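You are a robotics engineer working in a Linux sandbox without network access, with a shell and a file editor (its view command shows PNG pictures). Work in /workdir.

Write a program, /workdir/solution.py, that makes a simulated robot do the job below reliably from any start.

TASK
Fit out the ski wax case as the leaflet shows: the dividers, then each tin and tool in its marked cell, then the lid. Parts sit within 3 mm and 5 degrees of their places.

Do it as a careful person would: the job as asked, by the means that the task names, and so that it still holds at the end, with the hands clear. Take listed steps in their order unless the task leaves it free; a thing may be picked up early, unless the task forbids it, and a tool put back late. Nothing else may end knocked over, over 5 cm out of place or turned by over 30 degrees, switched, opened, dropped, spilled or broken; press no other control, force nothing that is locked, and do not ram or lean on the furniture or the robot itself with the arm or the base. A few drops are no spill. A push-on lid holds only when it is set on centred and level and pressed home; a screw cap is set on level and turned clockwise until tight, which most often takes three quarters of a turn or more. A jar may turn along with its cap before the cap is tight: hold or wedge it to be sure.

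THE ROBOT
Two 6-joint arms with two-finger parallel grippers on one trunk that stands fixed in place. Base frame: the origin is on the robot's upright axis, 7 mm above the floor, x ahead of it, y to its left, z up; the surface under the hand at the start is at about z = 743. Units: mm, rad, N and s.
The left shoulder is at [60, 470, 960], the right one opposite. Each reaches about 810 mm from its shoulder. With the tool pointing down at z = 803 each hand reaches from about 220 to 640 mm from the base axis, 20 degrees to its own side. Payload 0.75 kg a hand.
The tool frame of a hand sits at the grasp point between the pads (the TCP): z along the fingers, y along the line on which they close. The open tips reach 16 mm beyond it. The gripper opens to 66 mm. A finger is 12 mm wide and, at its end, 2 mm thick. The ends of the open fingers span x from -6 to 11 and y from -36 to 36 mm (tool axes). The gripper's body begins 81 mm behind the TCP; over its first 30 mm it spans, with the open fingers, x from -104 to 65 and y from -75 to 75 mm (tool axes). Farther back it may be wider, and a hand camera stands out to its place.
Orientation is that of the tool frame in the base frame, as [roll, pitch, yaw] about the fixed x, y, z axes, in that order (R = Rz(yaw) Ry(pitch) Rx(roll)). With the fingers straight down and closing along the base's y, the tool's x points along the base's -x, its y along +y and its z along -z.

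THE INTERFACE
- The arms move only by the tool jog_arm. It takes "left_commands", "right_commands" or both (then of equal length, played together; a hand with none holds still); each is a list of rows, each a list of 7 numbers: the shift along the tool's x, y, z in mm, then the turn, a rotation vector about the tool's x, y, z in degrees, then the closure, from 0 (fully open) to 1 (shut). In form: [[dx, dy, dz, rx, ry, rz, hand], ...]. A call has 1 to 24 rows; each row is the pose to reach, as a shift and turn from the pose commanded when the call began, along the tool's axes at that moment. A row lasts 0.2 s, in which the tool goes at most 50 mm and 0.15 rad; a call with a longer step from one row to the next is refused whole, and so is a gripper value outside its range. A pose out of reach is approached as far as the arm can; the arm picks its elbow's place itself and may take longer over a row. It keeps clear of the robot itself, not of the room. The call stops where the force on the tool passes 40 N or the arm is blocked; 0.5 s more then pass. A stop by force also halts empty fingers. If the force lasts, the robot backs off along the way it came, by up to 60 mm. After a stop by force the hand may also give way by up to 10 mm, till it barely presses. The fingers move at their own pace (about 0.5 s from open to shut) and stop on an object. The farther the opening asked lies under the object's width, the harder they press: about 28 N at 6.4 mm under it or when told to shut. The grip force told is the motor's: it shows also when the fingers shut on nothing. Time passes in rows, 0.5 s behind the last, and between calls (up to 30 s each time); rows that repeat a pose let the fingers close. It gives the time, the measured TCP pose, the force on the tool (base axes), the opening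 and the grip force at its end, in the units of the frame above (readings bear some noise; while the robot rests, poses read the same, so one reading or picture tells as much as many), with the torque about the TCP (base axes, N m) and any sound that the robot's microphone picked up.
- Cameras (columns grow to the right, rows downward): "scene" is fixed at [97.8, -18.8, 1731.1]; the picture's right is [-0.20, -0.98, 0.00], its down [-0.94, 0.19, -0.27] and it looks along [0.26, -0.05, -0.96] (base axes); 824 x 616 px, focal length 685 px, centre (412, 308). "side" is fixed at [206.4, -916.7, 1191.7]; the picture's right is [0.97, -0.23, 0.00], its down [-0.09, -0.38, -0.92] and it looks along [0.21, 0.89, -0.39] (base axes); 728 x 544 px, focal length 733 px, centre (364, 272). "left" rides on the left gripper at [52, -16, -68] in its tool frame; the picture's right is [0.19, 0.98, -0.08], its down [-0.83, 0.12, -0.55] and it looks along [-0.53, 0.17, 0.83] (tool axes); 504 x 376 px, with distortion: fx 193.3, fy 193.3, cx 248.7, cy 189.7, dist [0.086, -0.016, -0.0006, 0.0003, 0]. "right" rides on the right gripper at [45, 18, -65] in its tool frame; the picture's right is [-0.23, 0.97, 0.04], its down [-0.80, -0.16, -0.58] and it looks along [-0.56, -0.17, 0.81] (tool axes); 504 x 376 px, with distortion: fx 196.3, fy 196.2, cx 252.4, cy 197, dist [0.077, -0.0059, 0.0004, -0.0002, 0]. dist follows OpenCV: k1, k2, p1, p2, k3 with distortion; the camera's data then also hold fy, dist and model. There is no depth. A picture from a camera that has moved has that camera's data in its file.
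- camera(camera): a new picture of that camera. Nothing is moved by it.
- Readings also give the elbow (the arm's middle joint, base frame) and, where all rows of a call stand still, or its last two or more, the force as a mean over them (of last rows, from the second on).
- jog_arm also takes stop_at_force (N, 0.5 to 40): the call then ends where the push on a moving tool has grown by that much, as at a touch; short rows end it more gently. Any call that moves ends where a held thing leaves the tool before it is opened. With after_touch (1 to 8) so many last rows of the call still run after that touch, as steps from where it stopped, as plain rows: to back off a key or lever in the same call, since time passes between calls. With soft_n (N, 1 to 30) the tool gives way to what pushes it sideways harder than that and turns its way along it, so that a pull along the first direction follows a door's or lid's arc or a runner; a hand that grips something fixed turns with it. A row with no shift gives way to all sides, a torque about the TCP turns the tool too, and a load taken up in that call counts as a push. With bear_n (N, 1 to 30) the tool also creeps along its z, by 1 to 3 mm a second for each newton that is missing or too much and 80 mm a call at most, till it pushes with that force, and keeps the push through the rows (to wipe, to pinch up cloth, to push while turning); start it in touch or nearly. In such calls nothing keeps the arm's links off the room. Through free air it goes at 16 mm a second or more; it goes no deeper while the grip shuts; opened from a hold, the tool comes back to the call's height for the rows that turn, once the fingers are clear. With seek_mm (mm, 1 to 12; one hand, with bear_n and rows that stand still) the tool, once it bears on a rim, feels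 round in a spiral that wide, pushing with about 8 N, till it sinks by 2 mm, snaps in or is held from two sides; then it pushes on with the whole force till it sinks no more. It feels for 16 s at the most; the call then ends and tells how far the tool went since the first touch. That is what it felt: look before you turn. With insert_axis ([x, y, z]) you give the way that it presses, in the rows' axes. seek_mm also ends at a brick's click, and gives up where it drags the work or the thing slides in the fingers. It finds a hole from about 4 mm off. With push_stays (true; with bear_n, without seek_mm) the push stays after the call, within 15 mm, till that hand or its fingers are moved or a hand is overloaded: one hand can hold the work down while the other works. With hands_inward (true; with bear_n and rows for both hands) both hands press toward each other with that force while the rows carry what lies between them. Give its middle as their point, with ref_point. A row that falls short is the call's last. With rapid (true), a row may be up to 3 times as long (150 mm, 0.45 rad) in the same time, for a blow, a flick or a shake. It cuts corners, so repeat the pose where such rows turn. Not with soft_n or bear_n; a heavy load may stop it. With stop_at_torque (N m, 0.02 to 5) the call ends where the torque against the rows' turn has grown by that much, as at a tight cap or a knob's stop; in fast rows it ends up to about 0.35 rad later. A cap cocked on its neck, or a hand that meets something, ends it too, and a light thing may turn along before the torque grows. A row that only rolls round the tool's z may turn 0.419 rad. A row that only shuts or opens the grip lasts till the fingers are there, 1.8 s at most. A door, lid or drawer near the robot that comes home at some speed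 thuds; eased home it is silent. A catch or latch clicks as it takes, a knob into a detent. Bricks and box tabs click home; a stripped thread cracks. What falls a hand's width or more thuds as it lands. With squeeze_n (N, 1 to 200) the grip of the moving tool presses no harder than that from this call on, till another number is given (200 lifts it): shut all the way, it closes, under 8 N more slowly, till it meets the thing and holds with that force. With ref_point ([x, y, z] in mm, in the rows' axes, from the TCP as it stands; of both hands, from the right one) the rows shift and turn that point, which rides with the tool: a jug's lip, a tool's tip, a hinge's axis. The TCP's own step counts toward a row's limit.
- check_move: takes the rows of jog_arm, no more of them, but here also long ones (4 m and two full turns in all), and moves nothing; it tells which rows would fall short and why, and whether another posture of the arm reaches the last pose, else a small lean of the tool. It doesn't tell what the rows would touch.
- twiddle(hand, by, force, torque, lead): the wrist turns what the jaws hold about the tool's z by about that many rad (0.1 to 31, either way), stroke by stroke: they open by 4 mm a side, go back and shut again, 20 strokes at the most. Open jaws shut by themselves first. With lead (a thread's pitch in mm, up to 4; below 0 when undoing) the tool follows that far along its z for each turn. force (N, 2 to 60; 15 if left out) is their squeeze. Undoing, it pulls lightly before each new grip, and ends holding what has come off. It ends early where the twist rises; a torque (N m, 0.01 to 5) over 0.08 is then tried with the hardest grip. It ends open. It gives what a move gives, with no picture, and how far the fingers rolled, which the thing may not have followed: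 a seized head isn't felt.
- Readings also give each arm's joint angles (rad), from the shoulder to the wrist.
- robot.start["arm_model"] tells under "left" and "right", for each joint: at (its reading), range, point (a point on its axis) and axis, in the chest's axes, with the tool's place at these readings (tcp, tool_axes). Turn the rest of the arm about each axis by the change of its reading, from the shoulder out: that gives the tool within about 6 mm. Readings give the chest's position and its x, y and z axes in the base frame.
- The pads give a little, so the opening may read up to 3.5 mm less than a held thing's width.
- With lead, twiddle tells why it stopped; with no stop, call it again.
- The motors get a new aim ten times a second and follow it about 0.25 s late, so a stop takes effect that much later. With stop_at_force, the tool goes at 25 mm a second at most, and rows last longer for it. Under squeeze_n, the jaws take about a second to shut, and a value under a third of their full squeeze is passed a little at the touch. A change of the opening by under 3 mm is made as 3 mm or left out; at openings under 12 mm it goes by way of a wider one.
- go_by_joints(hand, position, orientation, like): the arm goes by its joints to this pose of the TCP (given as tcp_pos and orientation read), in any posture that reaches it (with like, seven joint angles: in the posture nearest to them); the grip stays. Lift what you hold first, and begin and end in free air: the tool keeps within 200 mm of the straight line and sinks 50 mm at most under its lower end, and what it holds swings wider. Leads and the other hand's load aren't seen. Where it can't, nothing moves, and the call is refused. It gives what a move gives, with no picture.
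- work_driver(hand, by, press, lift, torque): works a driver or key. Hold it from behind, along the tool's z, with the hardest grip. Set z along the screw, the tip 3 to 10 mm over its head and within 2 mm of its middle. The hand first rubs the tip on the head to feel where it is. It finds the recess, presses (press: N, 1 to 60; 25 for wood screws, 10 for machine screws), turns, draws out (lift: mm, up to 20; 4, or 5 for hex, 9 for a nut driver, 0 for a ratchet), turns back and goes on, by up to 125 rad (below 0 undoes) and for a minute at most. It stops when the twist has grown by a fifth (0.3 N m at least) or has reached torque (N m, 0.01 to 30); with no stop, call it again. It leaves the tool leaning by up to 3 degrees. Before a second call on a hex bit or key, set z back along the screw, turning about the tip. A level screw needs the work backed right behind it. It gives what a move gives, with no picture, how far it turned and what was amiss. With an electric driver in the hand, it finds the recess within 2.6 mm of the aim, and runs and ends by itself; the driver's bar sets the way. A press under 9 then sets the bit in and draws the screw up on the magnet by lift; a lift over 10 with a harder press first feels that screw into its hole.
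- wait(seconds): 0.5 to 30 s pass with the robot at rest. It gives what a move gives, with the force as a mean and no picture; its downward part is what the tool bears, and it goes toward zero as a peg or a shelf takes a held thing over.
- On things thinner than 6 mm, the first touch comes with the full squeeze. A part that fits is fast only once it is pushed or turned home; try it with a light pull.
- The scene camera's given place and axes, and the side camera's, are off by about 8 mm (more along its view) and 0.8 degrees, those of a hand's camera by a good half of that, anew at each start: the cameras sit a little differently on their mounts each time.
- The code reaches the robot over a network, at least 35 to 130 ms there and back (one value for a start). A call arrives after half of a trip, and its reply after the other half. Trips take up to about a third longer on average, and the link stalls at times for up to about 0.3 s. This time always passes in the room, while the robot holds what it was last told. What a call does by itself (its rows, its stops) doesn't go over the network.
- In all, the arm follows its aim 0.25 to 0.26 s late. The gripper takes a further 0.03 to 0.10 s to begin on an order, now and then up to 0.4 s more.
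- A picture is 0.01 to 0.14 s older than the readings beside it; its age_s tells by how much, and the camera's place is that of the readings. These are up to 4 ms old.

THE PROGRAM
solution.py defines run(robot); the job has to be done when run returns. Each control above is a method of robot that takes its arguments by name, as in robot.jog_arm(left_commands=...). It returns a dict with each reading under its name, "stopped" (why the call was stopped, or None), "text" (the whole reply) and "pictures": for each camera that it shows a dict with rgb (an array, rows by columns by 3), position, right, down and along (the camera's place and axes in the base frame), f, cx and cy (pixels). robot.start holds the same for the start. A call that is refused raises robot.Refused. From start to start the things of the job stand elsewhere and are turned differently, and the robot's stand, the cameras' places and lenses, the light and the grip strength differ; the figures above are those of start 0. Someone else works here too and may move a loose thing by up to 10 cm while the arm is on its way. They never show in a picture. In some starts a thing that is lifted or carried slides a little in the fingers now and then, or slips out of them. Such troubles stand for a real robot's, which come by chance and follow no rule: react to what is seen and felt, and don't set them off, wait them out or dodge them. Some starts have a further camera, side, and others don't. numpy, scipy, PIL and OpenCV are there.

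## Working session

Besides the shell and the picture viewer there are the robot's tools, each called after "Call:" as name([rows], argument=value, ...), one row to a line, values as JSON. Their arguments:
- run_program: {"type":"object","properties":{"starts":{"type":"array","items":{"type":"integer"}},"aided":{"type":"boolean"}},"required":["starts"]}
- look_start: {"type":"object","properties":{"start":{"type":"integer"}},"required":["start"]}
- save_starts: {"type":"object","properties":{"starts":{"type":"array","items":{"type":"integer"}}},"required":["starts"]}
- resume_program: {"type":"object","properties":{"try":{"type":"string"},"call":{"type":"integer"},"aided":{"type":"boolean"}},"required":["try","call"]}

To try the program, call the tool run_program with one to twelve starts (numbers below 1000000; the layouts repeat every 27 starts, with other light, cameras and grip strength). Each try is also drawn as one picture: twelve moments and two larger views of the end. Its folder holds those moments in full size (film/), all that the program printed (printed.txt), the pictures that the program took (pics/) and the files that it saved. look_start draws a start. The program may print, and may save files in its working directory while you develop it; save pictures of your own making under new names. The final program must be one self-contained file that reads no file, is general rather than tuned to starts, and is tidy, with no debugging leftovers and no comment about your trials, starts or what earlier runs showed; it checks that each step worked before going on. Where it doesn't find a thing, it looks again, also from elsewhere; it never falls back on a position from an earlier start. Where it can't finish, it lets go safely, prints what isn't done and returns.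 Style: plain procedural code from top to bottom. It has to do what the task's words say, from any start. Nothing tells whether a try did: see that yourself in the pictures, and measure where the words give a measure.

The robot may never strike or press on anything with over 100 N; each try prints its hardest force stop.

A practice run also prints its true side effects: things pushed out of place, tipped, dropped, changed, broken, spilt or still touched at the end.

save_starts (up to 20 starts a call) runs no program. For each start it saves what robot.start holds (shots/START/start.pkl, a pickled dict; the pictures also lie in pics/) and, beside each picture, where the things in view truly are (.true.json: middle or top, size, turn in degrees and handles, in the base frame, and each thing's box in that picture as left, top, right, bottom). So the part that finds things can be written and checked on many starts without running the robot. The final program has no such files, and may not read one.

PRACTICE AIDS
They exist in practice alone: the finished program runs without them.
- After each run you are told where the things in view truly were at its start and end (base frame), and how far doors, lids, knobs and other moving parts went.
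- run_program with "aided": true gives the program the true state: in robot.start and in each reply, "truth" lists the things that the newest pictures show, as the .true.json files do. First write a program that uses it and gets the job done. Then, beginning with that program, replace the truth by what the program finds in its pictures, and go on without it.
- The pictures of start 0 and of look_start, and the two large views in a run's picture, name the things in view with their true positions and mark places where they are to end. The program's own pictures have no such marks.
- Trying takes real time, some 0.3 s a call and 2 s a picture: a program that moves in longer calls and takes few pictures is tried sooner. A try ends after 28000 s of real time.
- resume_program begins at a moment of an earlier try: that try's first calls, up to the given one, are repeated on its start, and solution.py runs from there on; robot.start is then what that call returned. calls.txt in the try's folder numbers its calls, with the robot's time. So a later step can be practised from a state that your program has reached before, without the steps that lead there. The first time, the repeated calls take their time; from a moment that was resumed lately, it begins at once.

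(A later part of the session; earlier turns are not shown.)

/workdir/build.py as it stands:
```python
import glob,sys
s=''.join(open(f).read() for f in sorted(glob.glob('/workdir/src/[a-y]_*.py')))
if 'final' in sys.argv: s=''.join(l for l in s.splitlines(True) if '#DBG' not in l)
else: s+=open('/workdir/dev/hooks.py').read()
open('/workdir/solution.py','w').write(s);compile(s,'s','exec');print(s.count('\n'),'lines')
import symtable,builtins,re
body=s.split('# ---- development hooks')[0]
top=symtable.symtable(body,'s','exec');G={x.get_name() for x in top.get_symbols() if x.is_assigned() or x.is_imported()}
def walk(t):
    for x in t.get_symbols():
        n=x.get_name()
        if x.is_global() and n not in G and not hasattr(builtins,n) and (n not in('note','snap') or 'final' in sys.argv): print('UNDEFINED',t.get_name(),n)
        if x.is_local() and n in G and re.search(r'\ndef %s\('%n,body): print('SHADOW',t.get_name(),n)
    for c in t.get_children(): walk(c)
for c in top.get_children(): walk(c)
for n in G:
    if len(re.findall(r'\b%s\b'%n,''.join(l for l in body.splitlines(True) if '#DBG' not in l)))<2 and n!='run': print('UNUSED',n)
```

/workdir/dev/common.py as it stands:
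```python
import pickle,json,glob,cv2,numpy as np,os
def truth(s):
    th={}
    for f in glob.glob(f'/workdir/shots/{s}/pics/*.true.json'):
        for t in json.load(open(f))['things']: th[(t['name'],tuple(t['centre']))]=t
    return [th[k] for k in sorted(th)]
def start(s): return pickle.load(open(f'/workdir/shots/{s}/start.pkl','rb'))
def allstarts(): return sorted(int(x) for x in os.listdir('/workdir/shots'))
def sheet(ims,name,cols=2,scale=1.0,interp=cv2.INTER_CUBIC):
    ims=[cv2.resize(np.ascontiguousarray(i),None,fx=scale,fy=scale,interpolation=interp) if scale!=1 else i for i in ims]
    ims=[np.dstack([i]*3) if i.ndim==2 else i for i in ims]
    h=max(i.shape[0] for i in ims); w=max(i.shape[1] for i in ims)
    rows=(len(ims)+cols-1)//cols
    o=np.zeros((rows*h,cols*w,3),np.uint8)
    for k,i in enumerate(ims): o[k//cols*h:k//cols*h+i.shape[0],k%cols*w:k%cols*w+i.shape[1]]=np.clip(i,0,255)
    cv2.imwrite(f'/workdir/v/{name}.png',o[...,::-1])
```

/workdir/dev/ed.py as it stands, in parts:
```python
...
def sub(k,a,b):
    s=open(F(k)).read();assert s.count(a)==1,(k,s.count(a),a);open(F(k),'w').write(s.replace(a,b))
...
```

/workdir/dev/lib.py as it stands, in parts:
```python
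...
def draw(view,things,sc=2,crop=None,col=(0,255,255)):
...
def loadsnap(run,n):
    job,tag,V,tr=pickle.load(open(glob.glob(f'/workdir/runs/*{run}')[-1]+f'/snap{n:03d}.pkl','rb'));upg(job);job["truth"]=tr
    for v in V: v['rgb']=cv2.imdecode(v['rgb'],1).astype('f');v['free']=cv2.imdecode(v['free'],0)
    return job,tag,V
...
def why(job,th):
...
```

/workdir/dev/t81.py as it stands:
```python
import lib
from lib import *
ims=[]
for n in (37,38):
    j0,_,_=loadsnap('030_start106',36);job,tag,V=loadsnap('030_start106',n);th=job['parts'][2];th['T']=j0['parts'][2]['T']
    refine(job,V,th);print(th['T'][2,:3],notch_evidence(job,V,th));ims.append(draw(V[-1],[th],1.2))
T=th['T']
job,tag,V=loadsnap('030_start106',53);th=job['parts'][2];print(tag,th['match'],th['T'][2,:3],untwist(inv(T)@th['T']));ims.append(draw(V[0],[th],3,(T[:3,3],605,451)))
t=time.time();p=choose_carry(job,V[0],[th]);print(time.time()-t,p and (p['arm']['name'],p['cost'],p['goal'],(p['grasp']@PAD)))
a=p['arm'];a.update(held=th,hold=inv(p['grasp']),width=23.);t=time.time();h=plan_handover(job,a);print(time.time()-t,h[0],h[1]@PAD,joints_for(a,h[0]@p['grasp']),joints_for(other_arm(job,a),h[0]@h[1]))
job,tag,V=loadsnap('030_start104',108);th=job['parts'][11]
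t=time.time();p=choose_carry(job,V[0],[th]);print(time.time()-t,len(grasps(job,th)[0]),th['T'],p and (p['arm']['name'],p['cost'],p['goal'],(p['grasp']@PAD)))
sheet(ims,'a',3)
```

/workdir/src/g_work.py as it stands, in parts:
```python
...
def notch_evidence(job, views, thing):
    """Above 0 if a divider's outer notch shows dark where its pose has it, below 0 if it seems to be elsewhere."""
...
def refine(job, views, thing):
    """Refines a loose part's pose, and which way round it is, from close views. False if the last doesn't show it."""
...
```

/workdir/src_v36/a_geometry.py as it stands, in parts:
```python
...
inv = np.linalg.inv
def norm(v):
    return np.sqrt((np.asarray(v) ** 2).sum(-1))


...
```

```bash
cd /workdir; cat src/c_arms.py src/f_ready.py
```

```text
# ---------------------------------------------------------------- the arms

LOWER = np.array([-3.0, -1.7, .45, -2.2, .25, -2.95])
UPPER = np.array([3.0, 1.19, 2.7, 2.2, 2.1, 2.95])
UPPER_ARM, ELBOW_SET, FOREARM, HAND = np.hypot(59.55, 300), np.arctan2(59.55, 300), 300, 199.8
OPEN, SHOULDER_HEIGHT = 66, 205
# A finger's cross-sections from the tip up: z, the span in x, and the span in y outward from its pad.
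FINGER_SECTIONS = [(16, (-2, 9), (0, 2.5)), (-5, (-10.5, 15), (0, 11)), (-38, (-12, 25), (1, 24)),
                   (-52, (-14, 25), (1, 27)), (-81, (-20, 15), (1, 27))]
FINGER = np.concatenate([grid(xs, ys, [z]) for z, xs, ys in FINGER_SECTIONS])
# The rest of the hand as boxes in the tool frame: rail, camera, the block opposite it, and the wrist.
HAND_BOXES = [((-25, 25), (-76, 76), (-112, -80)), ((30, 70), (-30, 30), (-90, -58)),
              ((-106, -20), (-30, 30), (-150, -80)), ((-50, 60), (-45, 45), (-230, -110))]
HAND_BALLS = np.array([[0, 0, -150, 58], [0, 0, -100, 55], [0, 0, -50, 55], [0, 0, -8, 42], [0, 50, -96, 38],
                       [0, -50, -96, 38], [-68, 0, -115, 56], [52, 0, -85, 45]])
# How far an arm may differ from its readings: base shift and turn, joint zeros, joint flex, camera shift and turn.
ARM_SPREAD = np.r_[[15] * 3, .008, .008, .02, .01, .018, .014, .04, .03, .04, [.004] * 4, [3.5] * 3, [.005] * 3]
# Where the joints begin a run-up, so that each has taken up its play in a known direction when it arrives.
RUN_UP = np.array([.004, -.008, .016, .005, -.004, .005])


def forward(q):
    q = np.moveaxis(q, -1, 0)
    return (turn('z', q[0]) @ turn('y', q[1] + ELBOW_SET) @ shift(z=UPPER_ARM) @ turn('y', q[2] - ELBOW_SET)
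            @ shift(z=FOREARM) @ turn('z', q[3]) @ turn('y', q[4]) @ turn('z', q[5]) @ shift(z=HAND))


def backward(T, least_bend=0.0):
    """The joint angles for a tool pose; with least_bend, those of the nearest pose that keeps the elbow so bent."""
    x, y, z = np.moveaxis(T[..., :3, 3] - HAND * T[..., :3, 2], -1, 0)
    bend = np.arccos(np.clip((x * x + y * y + z * z - UPPER_ARM ** 2 - FOREARM ** 2) / (2 * UPPER_ARM * FOREARM), -1, 1))
    able = np.maximum(bend, least_bend)
    lean = np.arctan2(np.hypot(x, y), z) - np.arctan2(FOREARM * np.sin(able), UPPER_ARM + FOREARM * np.cos(able))
    W = turn('y', -lean - able) @ turn('z', -np.arctan2(y, x)) @ T
    return np.stack([np.arctan2(y, x), lean - ELBOW_SET, bend + ELBOW_SET, np.arctan2(W[..., 1, 2], W[..., 0, 2]),
                     np.arccos(np.clip(W[..., 2, 2], -1, 1)), np.arctan2(W[..., 2, 1], -W[..., 2, 0])], -1)


def weight_torque(q):
    """What the arm's own weight puts on each joint, in N m."""
    q = np.moveaxis(q, -1, 0)
    s, c = np.sin(q[1] + q[2]), np.cos(q[1] + q[2])
    elbow = 3.68 * s + .71 * (c * np.cos(q[3]) * np.sin(q[4]) + s * np.cos(q[4]))
    return np.stack([0 * s, elbow + 6.3 * np.sin(q[1] + ELBOW_SET), elbow, -.71 * s * np.sin(q[3]) * np.sin(q[4]),
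                     .71 * (s * np.cos(q[3]) * np.cos(q[4]) + c * np.sin(q[4])), 0 * s], -1)


def joint_error(arm, q):
    return arm['errors'][6:12] + np.r_[0, arm['errors'][12:16], 0] * weight_torque(q)


def tool_pose(arm, q=None):
    """Where the tool truly is at these joint readings."""
    q = arm['q'] if q is None else q
    return arm['base'] @ twist(arm['errors'][:6]) @ forward(q + joint_error(arm, q))


def joints_for(arm, T):
    q = backward(inv(arm['base'] @ twist(arm['errors'][:6])) @ T, LOWER[2] - ELBOW_SET - .03)
    return q - joint_error(arm, q - joint_error(arm, q))


def joint_room(q):
    return np.minimum(q - LOWER, UPPER - q).min(-1)


def camera_mount(arm):
    return nudged(arm['mount'], arm['errors'][16:])


def make_arm(start, name, side):
    tool = shift(*start[name + '_tcp_pos'])
    tool[:3, :3] = Rotation.from_euler('xyz', start[name + '_orientation']).as_matrix()
    return dict(name=name, side=side, shoulder=shift(*np.add(start['chest position'], [60, 470 * side, 0])),
                signs=np.array([-side, 1, 1, -side, 1, -side]), mount=inv(tool) @ camera_pose(start['pictures'][name]),
                errors=np.zeros(len(ARM_SPREAD)), gains=np.ones(3), opening=OPEN, held=None, parked=False, swing=.2)


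def take_readings(job, reply):
    """Notes each arm's state. The joint angles tell the tool's turn best, the TCP reading its place."""
    for arm in job['arms']:
        T = forward(np.delete(reply[arm['name'] + '_joint angles'], 2) * arm['signs'])
        T[:3, 3] = reply[arm['name'] + '_tcp_pos'] - arm['shoulder'][:3, 3]
        arm['q'], arm['width'] = backward(T), reply[arm['name'] + '_gripper_width']
        arm['force'] = np.array(reply[arm['name'] + '_contact_force'])  #DBG
        if arm['held']:
            arm['held']['T'] = tool_pose(arm) @ arm['hold']
    return reply['stopped']


def go_by_joints(job, arm, q):
    """A move by the joints, after which the commanded pose is known afresh. False if it can't be made."""
    if joint_room(q) < -.02:
        return False
    T = arm['shoulder'] @ forward(q)
    try:
        reply = job['robot'].go_by_joints(hand=arm['name'], position=T[:3, 3].tolist(),
                                          orientation=Rotation.from_matrix(T[:3, :3]).as_euler('xyz').tolist(),
                                          like=np.insert(q * arm['signs'], 2, 0).tolist())
    except job['robot'].Refused:
        note('REFUSED go_by_joints')  #DBG
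        return False
    arm['command'] = np.array(q)
    return not take_readings(job, reply)


def send(job, arm, commands):
    """Plays joint commands as rows. False if the robot refused or stopped them."""
    rows = [arm['command']]
    for q in commands:
        step = untwist(inv(forward(rows[-1])) @ forward(q))
        rows += list(np.linspace(rows[-1], q, int(max(norm(step[:3]) / 45, norm(step[3:]) / .135)) + 2)[1:])
    arm['parked'] = False
    for k in range(1, len(rows), 24):
        steps = untwist(inv(forward(arm['command'])) @ forward(np.array(rows[k:k + 24]))) / np.repeat([1, DEG], 3)
        steps = np.c_[steps, np.full(len(steps), np.clip(1 - arm['opening'] / OPEN, 0, 1))]
        try:
            stopped = take_readings(job, job['robot'].jog_arm(**{arm['name'] + '_commands': steps.tolist()}))
        except job['robot'].Refused:
            note('REFUSED jog_arm')  #DBG
            return False
        if stopped:
            arm['command'] = arm['q']
            go_by_joints(job, arm, np.clip(joints_for(arm, shift(z=15) @ tool_pose(arm)), LOWER, UPPER))
            return False
        arm['command'] = rows[k:k + 24][-1]
    return True


def friction(q):
    """How far each joint rests from its command under the arm's weight, and its play to either side of that."""
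    load = weight_torque(q)
    return (-([0, 3.5, 0, 0, 0, 0] + [0, 2.8, 1.8, 0, 0, 0] * load) / 1000,
            ([2.7, 8, 8, 2.5, 4.5, 2.5] + [0, 1.7, 0, 0, 0, 0] * load) / 1000)


def follow(job, arm, path):
    """Takes the joints along a path, with each command led by what the joint loses to weight and friction."""
    lead, last, commands = arm['command'] - arm['q'], arm['q'], []
    for q in np.clip(path, LOWER - .03, UPPER + .03):
        sag, play = friction(q)
        missing = sag + np.sign(q - last) * play - lead
        lead = lead + missing * np.minimum(abs(q - last) / np.where(missing * (q - last) > 0, .003, .04), 1)
        commands.append(np.clip(q + lead, LOWER - .045, UPPER + .03))
        last = q
    return send(job, arm, commands)


def line(A, B, step):
    """Poses from after A up to B, at most step mm apart."""
    v = np.r_[B[:3, 3] - A[:3, 3], untwist(B @ inv(A))[3:]]
    count = int(max(norm(v[:3]), 300 * norm(v[3:])) / step) + 1
    return np.array([nudged(A, v * k / count) for k in range(1, count + 1)])


def move(job, arm, T, step=20, within=None):
    """A straight move; with within, it is repeated until the tool is that near its aim sideways."""
    for _ in range(6 if within else 1):
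        if not follow(job, arm, joints_for(arm, line(tool_pose(arm), T, step))):
            return False
        miss, askew = tool_pose(arm)[:3, 3] - T[:3, 3], untwist(tool_pose(arm) @ inv(T))[3:]
        note('   move', within, miss, askew / DEG)  #DBG
        if not within or norm(miss) > 15 or norm(np.r_[miss * [1, 1, .3], askew * [20, 20, 60]]) < within:
            break
    return True


def dip(job, arm, distance):
    """Goes a little way straight down by the joints, with the lead that they have now."""
    return go_by_joints(job, arm, arm['command'] - arm['q'] + joints_for(arm, shift(z=-distance) @ tool_pose(arm)))


def set_fingers(job, arm, opening):
    arm['opening'] = opening
    return send(job, arm, [arm['command']] * 2)


def hand_view(job, arm):
    picture = job['robot'].camera(camera=arm['name'])['pictures'][arm['name']]
    view = placed_hand_view(arm, picture, arm['q'])
    if not other_arm(job, arm)['parked']:
        mask_arm(view, other_arm(job, arm))
    return view


def placed_hand_view(arm, picture, q):
    view = make_view(picture, tool_pose(arm, q) @ camera_mount(arm), arm['gains'])
    for side in (-1, 1):
        mask_out(view, apply(tool_pose(arm, q), (FINGER + Y * arm['width'] / 2) * [1, side, 1]))
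    return view


def scene_view(job):
    view = make_view(job['robot'].camera(camera='scene')['pictures']['scene'], job['scene pose'], job['scene gains'])
    for arm in job['arms']:
        mask_arm(view, arm)
    return view


def other_arm(job, arm):
    return job['arms'][arm is job['arms'][0]]


def joint_places(arm, q):
    """Where the shoulder, elbow and wrist are."""
    elbow = arm['base'] @ turn('z', q[0]) @ turn('y', q[1] + ELBOW_SET) @ shift(z=UPPER_ARM)
    return [T[:3, 3] for T in (arm['base'], elbow, tool_pose(arm, q) @ shift(z=-HAND))]


def mask_arm(view, arm):
    T = tool_pose(arm)
    joints = [grid(*[(-45, 45)] * 3) + place for place in joint_places(arm, arm['q'])]
    bodies = [apply(T, grid(*span)) for span in HAND_BOXES] + [np.vstack(joints[:2]), np.vstack(joints[1:])]
    bodies += [apply(T, (FINGER + Y * arm['width'] / 2) * [1, side, 1]) for side in (-1, 1)]
    if arm['held'] and arm['parked']:
        bodies.append(apply(arm['held']['T'], arm['held']['shape']['corners']))
    for corners in bodies:
        if apply(inv(view['T']), corners)[:, 2].min() > 10:
            mask_out(view, corners, 9 if view['dist'] is None else 4)


def arms_apart(arm, q, other, other_q):
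    """About how far apart the two arms are in these postures."""
    def spheres(arm, q):
        shoulder, elbow, wrist = joint_places(arm, q)
        return np.r_[np.linspace(shoulder, elbow, 5), np.linspace(elbow, wrist, 7), apply(tool_pose(arm, q), HAND_BALLS[:, :3])]
    radii = np.r_[[52] * 12, HAND_BALLS[:, 3]]
    return (norm(spheres(arm, q)[:, None] - spheres(other, other_q)) - radii - radii[:, None]).min()


def looking_poses(arm, target, distances, slants, ahead):
    """Tool poses from which the hand's camera sees the target between the fingers, that far off their direction."""
    around, eye = np.arange(0, 360, 30) * DEG, camera_mount(arm)[:3, 3]
    side, slant, distance, roll = grid(around, slants, distances, around).T
    return (shift(*target) @ turn('z', side) @ turn('y', slant) @ shift(z=distance) @ turn('z', roll)
            @ turn('y', np.pi + ahead) @ turn('x', -eye[1] / 100) @ shift(*-eye))


# ---------------------------------------------------------------- getting ready

def calibration_postures(job, arm):
    """Ten postures, as unlike each other as may be, from which the hand's camera sees the case."""
    poses = looking_poses(arm, job['case']['T'][:3, 3], (200, 270), np.array([0, 18, 36]) * DEG, 12 * DEG)
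    q = joints_for(arm, poses)
    q = q[(joint_room(q) > .12) & (abs(q[:, [3, 5]]) < [1.1, 2.6]).all(1) & (poses[:, 2, 3] > 135) & (poses[:, 2, 2] < -.72)
          & (apply(inv(job['case']['T']), poses[:, :3, 3])[:, 1] < 50)]
    weighted, chosen = q * [2, 2, 1.5, 1.5, 1.5, .7], [0]
    for _ in range(10):
        chosen.append(norm(weighted[:, None] - weighted[chosen]).min(1).argmax())
    return sorted(q[chosen[1:]], key=lambda posture: posture[5])


def calibrate(job):
    """Finds the case, and by it the true poses of both arms and all cameras, and the kit's size. False if that fails."""
    case, picture = job['case'], job['robot'].camera(camera='scene')['pictures']['scene']
    lowering = shift(z=SHOULDER_HEIGHT - job['arms'][0]['shoulder'][2, 3])
    job['scene pose'], job['scene gains'] = lowering @ camera_pose(picture), np.ones(3)
    view = make_view(picture, job['scene pose'])
    value, case['T'] = find_labels(view, shift(420, 0, RIM / 2 * job['scale']), 330, np.arange(0, 360, 5) * DEG, job['scale'])
    if value < .45:
        return False
    shots = []
    for arm in job['arms']:
        arm.update(base=lowering @ arm['shoulder'], sightings=[], errors=0 * ARM_SPREAD, gains=np.ones(3))
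        for q in calibration_postures(job, arm):
            step = untwist(inv(forward(arm['q'])) @ forward(q))
            count = int(max(norm(step[:3]) / 38, norm(step[3:]) / .12, abs(q - arm['q']).max() / .12)) + 3
            poses = tool_pose(arm, np.linspace(arm['q'], q, count)[1:])
            poses[:, 2, 3] = np.maximum(poses[:, 2, 3], 135)
            follow(job, arm, joints_for(arm, poses))
            shots.append((arm, job['robot'].camera(camera=arm['name'])['pictures'][arm['name']], arm['q']))
            sight_case(job, arm, arm['q'], shots[-1][1])
            if arm['sightings']:
                solve_arms(job, [arm])
        rise(job, arm, 160)
        arm['swing'] = parking_swing(job, arm, picture)
        arm['parked'] = go_by_joints(job, arm, parked_joints(arm))
        if len(arm['sightings']) < 6:
            return False
    factor, misses = solve_arms(job, job['arms'])
    growth = shift(z=RIM / 2 * job['scale'] * (factor - 1))
    case['T'] = growth @ case['T']
    for arm in job['arms']:
        arm['base'] = growth @ arm['base']
    set_scale(job, job['scale'] * factor)
    shoulders = [apply(arm['base'], arm['errors'][:3]) for arm in job['arms']]
    job['trunk']['T'] = shift(*np.mean(shoulders, 0) - [60, 0, 320])
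    view = scene_view(job)
    register_scene(job, view)
    job['scene gains'] = white_balance(job, [view])
    for arm in job['arms']:
        arm['gains'] = white_balance(job, [placed_hand_view(*shot) for shot in shots if shot[0] is arm])
    note('calibrated', job['scale'], len(misses), np.percentile(misses, [50, 80, 100]), [arm['swing'] for arm in job['arms']], edge_match([view], job['board'], []))  #DBG
    return np.percentile(misses, 80) < 6


def look_over(job):
    """With both arms aside, brings the case and all parts up to date. Gives the scene's view."""
    park_both(job)
    still_held(job['worker'])
    view = scene_view(job)
    move_case(job, level(job['case']['T'], RIM / 2 * job['scale']))
    find_case(job, view)
    for thing in job['parts']:
        if thing['seated'] and thing['kind'] not in DIVIDERS:
            colour, share = colour_match([view], thing, others_than(job, thing))
            thing['seated'] = share < .3 or max(colour, edge_match([view], thing, others_than(job, thing))) > .35
            if not thing['seated']: note('UNSEATED', thing['name'])  #DBG
    survey(job, [view] + job.pop('close look', []))
    snap(job, 'survey', [view], [round(t['match'], 2) for t in job['parts'] if not t['seated']])  #DBG
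    return view


def look_closer(job, view, thing):
    """Looks with the hands' cameras for a thing that is in doubt: where it seems to be, then all over the table."""
    spots, views = list(apply(job['board']['T'], grid([-250, 0, 250], [130, -70], [20]))), [view]
    for target in spots if thing['T'] is None else [thing['T'][:3, 3]] + spots:
        if thing['match'] < sure_match(thing):
            views = glance(job, target + 150 * Z * (thing['kind'] == 'lid'), (0, 15, 30, 45)) + views
            survey(job, views)
            snap(job, 'closer', views[:1], thing['name'], thing['match'])  #DBG


def find_case(job, view):
    """Checks in the scene's view that the case is where it was, and searches round there if not."""
    case, others = filled_case(job)

    def trial(T, spread):
        guess = dict(case, T=fit([view], dict(case, T=T), others, [spread, spread, 0, 0, 0, spread / 150]))
        return edge_match([view], guess, others) * colour_match([view], guess, others)[0], guess['T']

    if job['parts'][-1]['T'] is not None and over_case(job, job['parts'][-1]['T']):
        return
    value, T = trial(case['T'], 3)
    note('find_case', value, untwist(inv(case['T']) @ T))  #DBG
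    if value < .42:
        starts = [nudged(case['T'], [x, y, 0, 0, 0, angle]) for x, y, angle in
                  grid(range(-100, 101, 25), range(-100, 101, 25), np.arange(-.5, .51, .25)) if np.hypot(x, y) < 115]
        found, elsewhere = trial(max((trial(start, 12) for start in starts), key=lambda entry: entry[0])[1], 3)
        note('SEARCHED', found, untwist(inv(case['T']) @ elsewhere))  #DBG
        T = elsewhere if found > value + .08 else T
    if norm(apply(T - case['T'], case['shape']['corners'])).max() > 3:
        move_case(job, T)


def filled_case(job):
    """The case as one body with all that is seated in it, and the other things."""
    case, shape = job['case'], dict(job['case']['shape'], rounding=.5)
    for thing in job['parts']:
        if thing['seated']:
            T, own = inv(case['T']) @ thing['T'], thing['shape']
            R, t = T[:3, :3].T, T[:3, 3]
            shape['first'] = shape['first'] + [k + len(shape['normals']) for k in own['first']]
            added = dict(normals=own['normals'] @ R, offsets=own['offsets'] + own['normals'] @ R @ t,
                         edges=own['edges'] @ block_diag(R, R, R, R, 1, 1) + np.pad(t, (0, 11)),
                         faces=own['faces'] @ block_diag(R, R) + np.pad(t, (0, 3)),
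                         colours=[colour or thing['colour'] for colour in own['colours']])
            shape.update({key: np.concatenate([shape[key], added[key]]) for key in added})
    return dict(case, shape=shape), [thing for thing in others_than(job, case) if not thing['seated']]


def tied_to_case(job, view, spread):
    """The view with its pose corrected, so that it shows the case just where that is taken to be."""
    case, others = filled_case(job)
    T = fit([view], case, others, np.repeat([1, .004], 3) * spread)
    note('  side', edge_match([view], dict(case, T=T), others), untwist(inv(case['T']) @ T) * [1, 1, 1, 57, 57, 57])  #DBG
    return dict(view, T=case['T'] @ inv(T) @ view['T'])


def move_case(job, T):
    for thing in job['parts']:
        if thing['seated']:
            thing['T'] = T @ inv(job['case']['T']) @ thing['T']
    job['case']['T'] = T
```

```bash
cd /workdir/dev; cat lib.py resume.py sm.py; cd ..; python build.py; cd dev; sed -i "s/\['parts'\]\[2\]/['parts'][3]/g" t81.py; timeout 550 python t81.py
```

```text
import glob,sys,time
from common import *
for f in sorted(glob.glob('/workdir/src/[a-y]_*.py')): exec(compile(open(f).read(),f,'exec'))
np.set_printoptions(suppress=True,precision=3,linewidth=200)
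def draw(view,things,sc=2,crop=None,col=(0,255,255)):
    im=cv2.resize(view['rgb'].astype('u1'),None,fx=sc,fy=sc,interpolation=cv2.INTER_CUBIC)
    for t in things:
        _,px,n,_=visible_edges(view,t,[o for o in things if o is not t])
        for p,m in zip((px+.5)*sc-.5,n):
            d=m[::-1]*[1,-1]*1.5;cv2.line(im,((p-d)*16).astype(int),((p+d)*16).astype(int),t.get('col',col),1,cv2.LINE_AA,4)
    if crop is not None:
        c=(project(view,np.array(crop[0],float))*sc).astype(int);w,h=crop[1:];im=np.pad(im,((h,h),(w,w),(0,0)));c=np.clip(c,0,[im.shape[1]-2*w,im.shape[0]-2*h]);im=im[c[1]+h//2:c[1]+h//2+h,c[0]+w//2:c[0]+w//2+w]
    return im
def read_pose(reply, name):
    T = shift(*reply[name + '_tcp_pos']);T[:3, :3] = Rotation.from_euler('xyz', reply[name + '_orientation']).as_matrix();return T
def loadpic(f):
    c=json.load(open(f[:-3]+'json'));c['rgb']=cv2.imread(f)[...,::-1].copy();return c
TN={'long divider':'long divider','short divider':'short divider','brush':'black ski brush','cork':'waxing cork','flask':'orange cleaner flask','lid':'wax case lid','case':'ski wax case','board':'green project board',**{c+' tin':c+' wax tin' for c in TIN_CELLS}}
def loadjob(s):
    job,v,hv=pickle.load(open(f"/workdir/dev/job{s}.pkl","rb"));upg(job)
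    for w in hv+[v]: w['rgb']=w['rgb'].astype('f')
    return job,v,hv
def trueposes(job,tr):
    tt=lambda t:shift(*t['centre'])@turn('z',t['yaw']*DEG)
    A=job['case']['T']@inv(tt([t for t in tr if t['name']=='ski wax case'][0]))
    return {n:[(A@tt(t),t['tilt']) for t in tr if t['name']==m] for n,m in TN.items()}
def setup_true(s):
    job,v,hv=loadjob(s);P=trueposes(job,truth(s))
    for p in job['parts']: p['T'],p['tilt']=P[p['name']].pop()
    al=job['parts']+[job['case'],job['board']]
    for p in job['parts']:
        p['T0']=p['T'];p['T']=fit(hv+[v],p,[o for o in al if o is not p],[2,2,.3,.002,.002,.02])
    return job,v,hv
def _f(a):
    if isinstance(a,(float,np.floating)): return '%.2f'%a
    if isinstance(a,np.ndarray) and a.ndim==1: return '['+' '.join('%.1f'%x for x in a)+']'
    if isinstance(a,(list,tuple)): return '('+' '.join(map(_f,a))+')'
    return str(a)
def note(*a): print(*map(_f,a))
def snap(*a): pass
def loadsnap(run,n):
    job,tag,V,tr=pickle.load(open(glob.glob(f'/workdir/runs/*{run}')[-1]+f'/snap{n:03d}.pkl','rb'));upg(job);job["truth"]=tr
    for v in V: v['rgb']=cv2.imdecode(v['rgb'],1).astype('f');v['free']=cv2.imdecode(v['free'],0)
    return job,tag,V
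def upg(job):
    for p in job['parts']: p.setdefault('slipped',False)
    if 'stands' not in job:
        job['stands']=dict(kind='stands',T=job['board']['T']@shift(*np.multiply([-235,-52.5,8.5],job['scale'])))
        job['leaflet']['T']=job['leaflet']['T']@shift(z=-13)
    job.setdefault('trunk',dict(kind='trunk',T=shift(z=-115)))
    if not job.get('worker'): job['worker']=job['arms'][0]
    for p in job['parts']: p.setdefault('setbacks',0)
    for a in job['arms']: a.setdefault('swing',.2)
    for a in job['arms']: a['signs']=np.array([-a['side'],1,1,-a['side'],1,-a['side']])
    set_scale(job,job['scale'])
def why(job,th):
    G,w,gc=grasps(job,th)
    for nm,T in (('start',th['T']),('seat',seat(job,th))):
        tools=(T@symmetries(th))[:,None]@G
        for arm in job['arms']:
            c=posture_cost(arm,tools);idx=np.argwhere(c<np.inf);best=None
            for s,k in idx:
                pts,m=hand_points(w[k]+6);P=apply(tools[s,k],pts)
                r={o.get('name',o['kind']):(depth_outside(o['shape'],apply(inv(o['T']),P))-m).min() for o in others_than(job,th)+[job['board'],job['stands'],job['leaflet'],job['trunk'],dict(th,T=T,name='self')]}
                n=min(r,key=r.get)
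                if not best or r[n]>best[0]: best=(r[n],n,np.arccos(-G[k][2,2])/DEG,(G[k]@PAD)[:3,3],c[s,k])
            note('   ',th['name'],nm,arm['name'],len(idx),best)
# resume.py 019_22 100 [python code run on job] : builds a solution that goes on from that snap; prints the call number
import sys,os,pickle,base64,zlib,glob
r=sys.argv[1].replace('_','_start');n=int(sys.argv[2]);d=f'/workdir/runs/{r}'
job=pickle.load(open(d+'/snap%03d.pkl'%n,'rb'))[0];job.pop('close look',None)
for t in job['parts']+[job[k] for k in('case','board','stands','leaflet','trunk')]: t.pop('shape')
for t in job['parts']: t.setdefault('slipped',False)
os.system('cd /workdir; python build.py')
open('/workdir/solution.py','a').write('''
def _run(robot):
    import base64,zlib
    job=_pk.loads(zlib.decompress(base64.b64decode(%r)));job['robot']=robot;set_scale(job,job['scale'])
    for a in job['arms']: a.setdefault('swing',.2);a['signs']=np.array([-a['side'],1,1,-a['side'],1,-a['side']])
    %s
    fit_out(job);finish(job);print([t['name'] for t in job['parts'] if not t['seated']])
'''%(base64.b64encode(zlib.compress(pickle.dumps(job))),(sys.argv[3] if len(sys.argv)>3 else 'pass').replace('\n','\n    ')))
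print([l for l in open(d+'/log.txt') if l.startswith('#%d '%n)][0][:40])
# sm.py RUN : one line per start: part(arm,cost,carries) with retries etc.
import sys,glob,re
for d in sorted(glob.glob(f'/workdir/runs/{sys.argv[1]}_start*'),key=lambda d:int(d.split('start')[1])):
    o=[]
    for l in open(d+'/log.txt'):
        w=l.split()
        if l.startswith('calibrated'): o.append('cal%s/%s'%(w[2],w[-1]))
        elif l.startswith('PLAN'):
            m=re.match(r'PLAN \((\w+).*?(left|right) (\S+) (\d+)',l)
            o.append(' NOPLAN' if not m else ' %s%s%s'%(m[1][:3],'*'*(int(m[4])-1),'(%.0f)'%float(m[3]) if float(m[3])>9 else ''))
        elif l[0]=='#':
            if 0: pass
            elif w[3] in('pick','last') and w[-1]=='False': o.append('?'+w[0])
            elif w[3]=='placed' and 'False' in l: o.append('!UNSEATED'+w[0])
            elif w[3]=='no': o.append('!NOCASE'+w[0])
            elif w[3]=='survey' and re.search(r'[( ]0[ )]',l): o.append(' MISSING'+w[0])
        elif w and w[0] in('LOST','STOPPED','SOUND','REFUSED','Traceback','stuck') or l[:2].isupper() and w[0] not in('END','TEXT'): o.append('<'+w[0]+'>')
        elif w and w[0]=='stage' and 0<float(w[2])<3.1 and w[3][0]!='[': o.append('~')
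        elif w and w[0]=='held':
            v=[float(x) for x in re.search(r'\[(.*?)\]',l)[1].split()]
            if max(map(abs,v[:3]))>3 or max(map(abs,v[3:]))>4: o.append('{%.0f,%.0f,%.0f°}'%(v[0],v[2],max(v[3:],key=abs)))
        elif l.startswith('END'): o.append(' | %ds %dmin'%(float(w[2]),float(w[3])/60))
    print(d.split('start')[1]+':',''.join(o))
1877 lines
  refine short divider 1 0.41 0.98 0.92 [0.7 2.1 2.1] -5.48
[-0.003 -0.012  1.   ] 0
  refine short divider 1 0.39 0.98 0.91 [0.4 2.4 3.2] -4.36
[-0.003 -0.012  1.   ] 0
survey 0.4765754852341857 [ 0.002  1.    -0.   ] [-8.46  16.732 -5.382  1.583 -0.008 -0.001]
0.8820009231567383 ('left', np.float64(3.8784140612134133), None, array([[ -1.   ,   0.   ,   0.   , -30.521],
       [ -0.   ,   0.   ,  -1.   ,   5.912],
       [ -0.   ,  -1.   ,  -0.   ,   0.   ],
       [  0.   ,   0.   ,   0.   ,   1.   ]]))
0.27007436752319336 [[  0.93   -0.347   0.123 330.414]
 [  0.322   0.602  -0.731  -0.96 ]
 [  0.18    0.719   0.671 213.367]
 [  0.      0.      0.      1.   ]] [[-0.961  0.    -0.276  7.399]
 [ 0.     1.     0.     0.   ]
 [ 0.276  0.    -0.961  3.524]
 [ 0.     0.     0.     1.   ]] [-1.129  0.245  1.713  0.177  0.446 -1.618] [ 0.698  0.489  1.323  0.915  1.294 -0.023]
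9.478427410125732 4777 [[ -0.13   -0.01    0.991 585.094]
 [  0.991  -0.      0.13   60.905]
 [ -0.001   1.      0.01    9.343]
 [  0.      0.      0.      1.   ]] None
```

View /workdir/v/a.png

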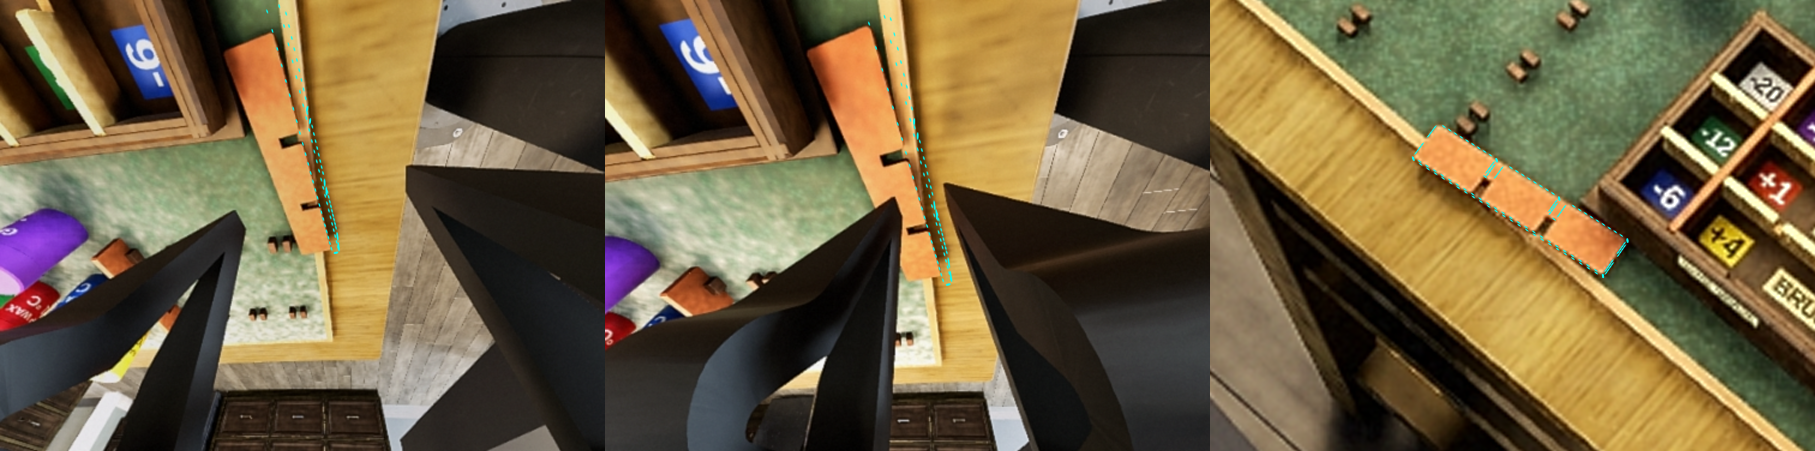

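```bash
cd /workdir/dev; cat ../src/d_survey.py; python lg.py 030_106 30 39 'move|side|track'
```

```text
# ---------------------------------------------------------------- calibration and survey

def level(T, z):
    return shift(*T[:2, 3], z) @ turn('z', heading(T))


def set_scale(job, scale):
    shapes = make_shapes(scale)
    job['scale'] = scale
    for thing in job['parts'] + [job[kind] for kind in FIXTURES + ('case',)]:
        thing['shape'] = shapes[thing['kind']]


def solve_arms(job, arms):
    """Fits the arms' errors to their sightings of the case. Gives the kit's size factor and each sighting's miss."""
    def misses(u):
        parts = []
        for arm, errors in zip(arms, u[1:].reshape(len(arms), -1)):
            arm['errors'] = errors * ARM_SPREAD
            q, seen = (np.array(part) for part in zip(*arm['sightings']))
            seen[:, :3, 3] *= 1 + .03 * u[0]
            parts.append(untwist(inv(job['case']['T']) @ tool_pose(arm, q) @ camera_mount(arm) @ seen))
        return np.r_[(np.concatenate(parts) / [.25, .25, .4, .003, .003, .0015]).ravel(), u]

    u = np.concatenate([[0]] + [arm['errors'] / ARM_SPREAD for arm in arms])
    u = least_squares(misses, u, max_nfev=3).x
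    u = least_squares(misses, u, max_nfev=10, loss='cauchy', f_scale=3).x
    return 1 + .03 * u[0], norm(misses(u)[:-len(u)].reshape(-1, 6))


def sight_case(job, arm, q, picture):
    """Notes where a picture shows the case, first where the arm's model expects it and then farther round."""
    case, view = job['case'], placed_hand_view(arm, picture, q)
    guesses = [dict(case), dict(case, T=find_labels(view, case['T'], 70, np.arange(-9, 10, 3) * DEG, job['scale'])[1])]
    for guess, spread in itertools.product(guesses, ([3, 3, 5, .03, .03, .02], [1, 1, 2, .02, .02, .01])):
        guess['T'] = fit([view], guess, [], spread)
    best = max(guesses, key=lambda guess: edge_match([view], guess, []))
    if colour_match([view], best, [])[1] > .45 and edge_match([view], best, []) > .58:
        arm['sightings'].append((q, inv(view['T']) @ best['T']))


def register_scene(job, view):
    """Corrects the scene camera's pose by the board's plane and the case's place, and finds the board."""
    case, board, scale = job['case'], job['board'], job['scale']
    seen = fit([view], case, [], [3, 3, 15, .008, .008, .02])
    green = dict(view, rgb=np.dstack([100 * likeness(view['rgb'], 'felt')] * 3).astype(np.float32))
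    felt = dict(shape=make_shape(scale, [block(703, 293, 0, .1)], pitch=15))
    guesses = [fit([green], dict(felt, T=level(seen, seen[2, 3] - 15) @ turn('z', angle) @ shift(x, y)), [],
                   [10, 10, 6, .005, .005, .025]) for x, y, angle in grid([0, -30, 30], [35, 5, 65], [0, -.07, .07])]
    T = max(guesses, key=lambda T: edge_match([green], dict(felt, T=T), []) - norm((inv(seen) @ T)[:2, 3] - [0, 34]) / 200)
    for picture, spread in ((green, [3, 3, 8, .006, .01, .006]), (view, [1, 1, 4, .008, .006, .002])):
        T = fit([picture], dict(felt, T=T), [], spread)
    T = T @ shift(z=-board['shape']['half'][2])
    board['T'] = level(T, -board['shape']['half'][2])
    view['T'], seen = board['T'] @ inv(T) @ view['T'], board['T'] @ inv(T) @ seen
    seen = fit([view], dict(case, T=level(seen, RIM / 2 * scale)), [], [3, 3, 0, 0, 0, .02])
    board['T'], view['T'] = case['T'] @ inv(seen) @ board['T'], case['T'] @ inv(seen) @ view['T']
    job['scene pose'] = view['T']
    job['leaflet']['T'] = board['T'] @ shift(0, 180, -4) @ turn('x', 65 * DEG) @ shift(0, 175 * scale, -13)
    job['stands']['T'] = board['T'] @ shift(*np.multiply([-235, -52.5, 8.5], scale))


def white_balance(job, views):
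    """Colour gains that make the leaflet's paper grey in these views."""
    leaflet = job['leaflet']
    points = apply(leaflet['T'], grid(np.linspace(-.7, .7, 20), np.linspace(-.8, .3, 14), [1]) * leaflet['shape']['half'])
    rgb = np.concatenate([sample(view['rgb'], project(view, points[in_sight(view, points, [])])) for view in views])
    if len(rgb) < 60:
        return np.ones(3)
    paper = np.median(rgb[rgb.min(1) >= np.median(rgb.min(1))], 0) + 1
    return np.minimum(paper.max() / paper, 1.3) ** .8


def ground_under(job, T):
    """The height of the felt or the table under a pose."""
    spot = apply(inv(job['board']['T']), T[:3, 3])
    return 0 if (abs(spot) < job['board']['shape']['half'])[:2].all() else TABLE * job['scale']


def lowest(thing):
    return apply(thing['T'], thing['shape']['corners'])[..., 2].min(-1)


def others_than(job, thing):
    return [other for other in job['parts'] + [job['case']] if other is not thing and other['T'] is not None]


def overlaps(a, b):
    def enters(one, other):
        depth = depth_outside(other['shape'], apply(inv(other['T']) @ one['T'], one['shape']['faces'][:, :3] * .8))
        thin = (one['kind'] in DIVIDERS) + (other['kind'] in DIVIDERS)
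        return (depth < (-3, -1, 8)[thin]).mean() > (.12, .12, .2)[thin]
    near = norm(a['T'][:3, 3] - b['T'][:3, 3]) < norm(a['shape']['half']) + norm(b['shape']['half'])
    return near and (enters(a, b) or enters(b, a))


def over_case(job, T, margin=0):
    return (abs(apply(inv(job['case']['T']), T[:3, 3])) < job['case']['shape']['half'] + margin)[:2].all()


def fallen_poses(kind):
    return [turn('x', np.pi / 2), turn('y', np.pi / 2)][:dict(lid=0, tin=1, long=1, short=1).get(kind, 2)]


def weigh(job, views, thing, T, spread):
    """A guess that the thing is at about T, with how well the views bear it out."""
    guess = dict(thing, T=T)
    others = [other for other in others_than(job, thing) if other['kind'] == 'case' or not overlaps(guess, other)]
    lean = .025 * spread if thing['kind'] == 'flask' else .002 * spread
    guess['T'] = fit(views[:1], guess, others, [spread, spread, 0, lean, lean, .6 * spread / thing['shape']['half'].max()])
    matches, shares = [], []
    for view in views:
        seen = dict(guess, T=fit([view], guess, others, [1.5, 1.5, 1, .01, .01, .01]))
        colour, share = colour_match([view], seen, others)
        spill = overflow(view, seen, others) * (.5 if thing['kind'] in DIVIDERS else .25) if 'novel' in view else 0
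        matches.append(edge_match([view], seen, others) * colour * (1 - spill))
        shares.append(share ** 2 * (1 if view['dist'] is None else 2))
    doubt = max(0, .3 - sum(shares))
    guess['match'] = (np.dot(matches, shares) + doubt * (thing['match'] if T is thing['T'] else 0)) / (sum(shares) + doubt)
    return guess


def plausibility(job, thing, T):
    """From 0 to 1: things mostly stand upright on or near the board, and untouched dividers near their stands."""
    beyond = (abs(apply(inv(job['board']['T']), T[:3, 3]) - 40 * Y)[:2] - [370, 240]).max()
    astray = thing['kind'] in DIVIDERS and not thing['lifted'] and norm((T - job['stands']['T'])[:2, 3]) > 190
    return np.interp(beyond, (0, 60), (1, .5)) * .85 ** (T[2, 2] < .9) * .8 ** over_case(job, T) * .7 ** astray


def new_guesses(job, views, thing, rest):
    """Weighed guesses from all over the first view, for a thing that lies turned about the upright from that pose."""
    eye, guesses = views[0]['T'][:3, 3], []
    unexplained = dict(views[0], free=views[0]['free'].copy())
    mask_out(unexplained, apply(job['leaflet']['T'], job['leaflet']['shape']['corners'] * .92), 3)
    if thing['lifted']:
        in_case = [FLOOR] if thing['kind'] in DIVIDERS and rest[2, 2] > .9 else [FLOOR, RIM]
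    else:
        in_case = []
        mask_out(unexplained, apply(job['case']['T'], job['case']['shape']['corners']), 3)
    starts = [(0, 5)] + [(0, 3), (-8, 3), (8, 3)] * (thing['kind'] == 'short')
    for T in outline_candidates(unexplained, thing, rest, level(job['board']['T'], 0) @ shift(y=55), (410, 275)):
        ray = T[:3, 3] - eye
        for ground in in_case if over_case(job, T) else [ground_under(job, T)]:
            guess = max((weigh(job, views, thing, shift(*ray * ground / ray[2]) @ T @ shift(along), spread)
                         for along, spread in starts), key=lambda guess: guess['match'])
            guess['match'] *= plausibility(job, thing, T)
            if thing['kind'] == 'lid' or not any(overlaps(guess, part) for part in job['parts'] if part['seated']):
                guesses.append(guess)
    return guesses


def best_together(options):
    """Takes one guess or None from each list, so that no two overlap and they match best as a whole."""
    clashes, beam = {}, [(0, [])]
    for guesses in options:
        grown = [(total, chosen + [None]) for total, chosen in beam]
        for (total, chosen), guess in itertools.product(beam, [guess for guess in guesses if guess['match'] > .25]):
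            for other in filter(None, chosen):
                if (id(guess), id(other)) not in clashes:
                    clashes[id(guess), id(other)] = overlaps(guess, other)
            if not any(clashes[id(guess), id(other)] for other in filter(None, chosen)):
                grown.append((total + (guess['match'] - .25) * (3 if guess['kind'] == 'lid' else 1), chosen + [guess]))
        beam = sorted(grown, key=lambda entry: -entry[0])[:400]
    return beam[0][1]


def sure_match(thing):
    """The match from which a guess is trusted; more is asked after setbacks."""
    return min(.45 + .04 * thing['setbacks'], .65)


def survey(job, views):
    """Confirms where the loose parts are, and searches the first view for any that are not. None means not found."""
    loose = [thing for thing in job['parts'] if not thing['seated'] and thing is not job['worker']['held']]
    guesses = {thing['name']: [] for thing in loose}
    mark_backdrop(views[0], job['board'], others_than(job, None))
    for thing, other in itertools.product(loose, loose):
        if other['T'] is not None and (other is thing or thing['kind'] == other['kind'] == 'tin' and len(views) > 1):
            guess = weigh(job, views, thing, other['T'], 2)
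            moved = norm(apply(guess['T'] - other['T'], thing['shape']['corners'])).max() > 4
            guesses[thing['name']].append(guess if moved else dict(guess, T=other['T']))
    chosen = best_together([guesses[thing['name']] for thing in loose])
    unsure = guesses
    for fallen in (False, True):
        unsure = {thing['name']: thing for thing, guess in zip(loose, chosen) if thing['name'] in unsure
                  and (not guess or guess['match'] < sure_match(thing) + .1 * fallen or fallen and thing['lifted'])}
        for thing in unsure.values():
            for rest in fallen_poses(thing['kind']) if fallen else [np.eye(4)]:
                guesses[thing['name']] += new_guesses(job, views, thing, rest)
        chosen = best_together([guesses[thing['name']] for thing in loose])
    for thing, guess in zip(loose, chosen):
        thing['T'], thing['match'] = (guess['T'], guess['match']) if guess else (None, 0)


#30 placed long T (.82 .80) [-.4 0 -.3 -.2 .4 .2] .25 1.00
find_case .81 [.1 -.3 -.0] #31 survey (.56 .53 .61 .71 .76 .84 .76 .82 .71 .65 .54 .78)
PLAN (short left 4.26 2 18.62 .00 .00 [-7.4 0 3.5])
refine short 1 .80 1.00 .92 [-1.0 .5 .2] -.88 refine short 1 .78 1.00 .98 [-2.8 .8 -.7] -.81 #32 pick short T
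refine short 1 .83 1.00 .54 [-.1 -.4 .1] -.76 #33 last look T
gripped 3.50 4.62 [0 -.8 1.8 0 0 .0] held (.89 .88 .83) [.1 -.1 .3 -.1 -.3 -.1] 3.50 #34 down short
held (.88 .86 .82) [0 0 .2 -.1 -.1 -.0] 3.50 #35 down short
refine short 1 .44 1.00 .96 [-10 -2.1 3.0] -6.32 find_case .81 [.1 -.3 -.0] #36 survey (.63 .46 .61 .70 .74 .83 .77 .83 .73 .67 .58 .78)
PLAN (short right 2.44 1 14.62 .00 .00 [0 0 3.5])
refine short 1 .40 .97 .92 [.8 1.0 3.2] -4.38 #37 pick short T
refine short 1 .45 .97 .92 [.3 -4.7 4.8] .10 #38 last look T
gripped .00 4.62 [-2.2 -2.4 -4.3 0 0 -.0] find_case .81 [.1 -.3 -.0] #39 survey (.62 .39 .62 .71 .75 .84 .76 .85 .72 .67 .54 .79)
PLAN (short left 9.08 2 18.62 16.00 .00 [-7.4 0 3.5])
refine short 1 .80 1.00 .85 [-2.5 1.6 2.2] -.55 refine blue tin 1 .88 1.00 .63 [-2.6 .4 -1.1] -1.55 
```

```bash
cd /workdir/dev; cat ed.py; cat > e82.py <<'E'
from ed import *
sub('d',"""    for thing, guess in zip(loose, chosen):
        thing['T'], thing['match']""","""    moves = np.array([[min(norm((thing['T'] - guess['T'])[:3, 3]), 100) if guess and thing['T'] is not None else 100
                       for guess in chosen] for thing in loose])
    for a, b in itertools.combinations(range(len(loose)), 2):
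        if loose[a]['name'] == loose[b]['name'] and moves[a, b] + moves[b, a] < moves[a, a] + moves[b, b]:
            chosen[a], chosen[b] = chosen[b], chosen[a]
    for thing, guess in zip(loose, chosen):
        thing['T'], thing['match']""")
E
python e82.py; cat > t82.py <<'E'
import lib
from lib import *
ims=[]
for n in (37,38):
    j0,_,_=loadsnap('030_start106',36);job,tag,V=loadsnap('030_start106',n);th=job['parts'][3];th['T']=j0['parts'][3]['T'];th['lifted']=True
    refine(job,V,th);print(th['T'][2,:3],notch_evidence(job,V,th));ims.append(draw(V[-1],[th],1.2))
job,tag,V=loadsnap('030_start104',108);th=job['parts'][11]
why(job,th)
print(inv(job['board']['T'])@th['T'],job['board']['shape']['half'],job['leaflet']['shape']['half'],[t for t in job['truth'] if 'brush' in t['name'] or 'leaf' in t['name'] or 'board' in t['name']])
ims.append(draw(V[0],[th,job['leaflet']],3,(th['T'][:3,3],605,451)))
sheet(ims,'a',3)
E
timeout 550 python t82.py
```

```text
import glob
def F(k): return glob.glob(f'/workdir/src/{k}_*.py')[0]
def sub(k,a,b):
    s=open(F(k)).read();assert s.count(a)==1,(k,s.count(a),a);open(F(k),'w').write(s.replace(a,b))
def put(code,after=None):
    """replace (or insert after function `after`) top-level functions"""
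    import re
    for fn in re.split(r'\n\n\n(?=def )',code.strip('\n')):
        name=fn[4:fn.index('(')]
        for key,ins in ((name,0),(after,1)):
            hit=[f for f in glob.glob('/workdir/src/*.py') if f'\ndef {key}(' in open(f).read()]
            if hit: break
        s=open(hit[0]).read();a=s.index(f'\ndef {key}(')+1;m=re.search(r'\n\n\n(?=\S)|\n*\Z',s[a:]);b=a+m.start()
        open(hit[0],'w').write(s[:b]+'\n\n\n'+fn+s[b:] if ins else s[:a]+fn+s[b:]);after=name
def drop(*names):
    import re
    for key in names:
        f=[f for f in glob.glob('/workdir/src/*.py') if f'\ndef {key}(' in open(f).read()][0]
        s=open(f).read();a=s.index(f'\ndef {key}(')+1;m=re.search(r'\n\n\n(?=\S)|\n*\Z',s[a:]);open(f,'w').write(s[:a]+s[a+m.end():])
  refine short divider 9 0.82 1.00 1.00 [14.6 14.2 -2.1] -0.24
[-0.004 -1.     0.014] 0.2
  refine short divider 41 0.51 0.98 0.70 [9.8 1.6 20.1] 3.09
[ 0.303 -0.952  0.033] 0.079890184
    brush start left 220 (-0.17 board 114.00 [0.0 -9.8 0.0] 5.61)
    brush start right 0 None
    brush seat left 1281 (3.13 self 0.00 [-14.0 0.0 15.4] 0.01)
    brush seat right 1495 (3.13 self 0.00 [-14.0 0.0 15.4] 0.69)
[[ -0.999  -0.001   0.044  34.356]
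 [  0.044  -0.01    0.999 161.182]
 [ -0.001   1.      0.01   13.08 ]
 [  0.      0.      0.      1.   ]] [336.353 144.818   3.737] [196.206 163.505  14.015] [{'name': 'black ski brush', 'centre': [571.0, 84.0, 777.0], 'size': [70.0, 34.0, 47.0], 'yaw': -81.0, 'tilt': 102, 'foot_top_z': [755.0, 799.0]}]
```

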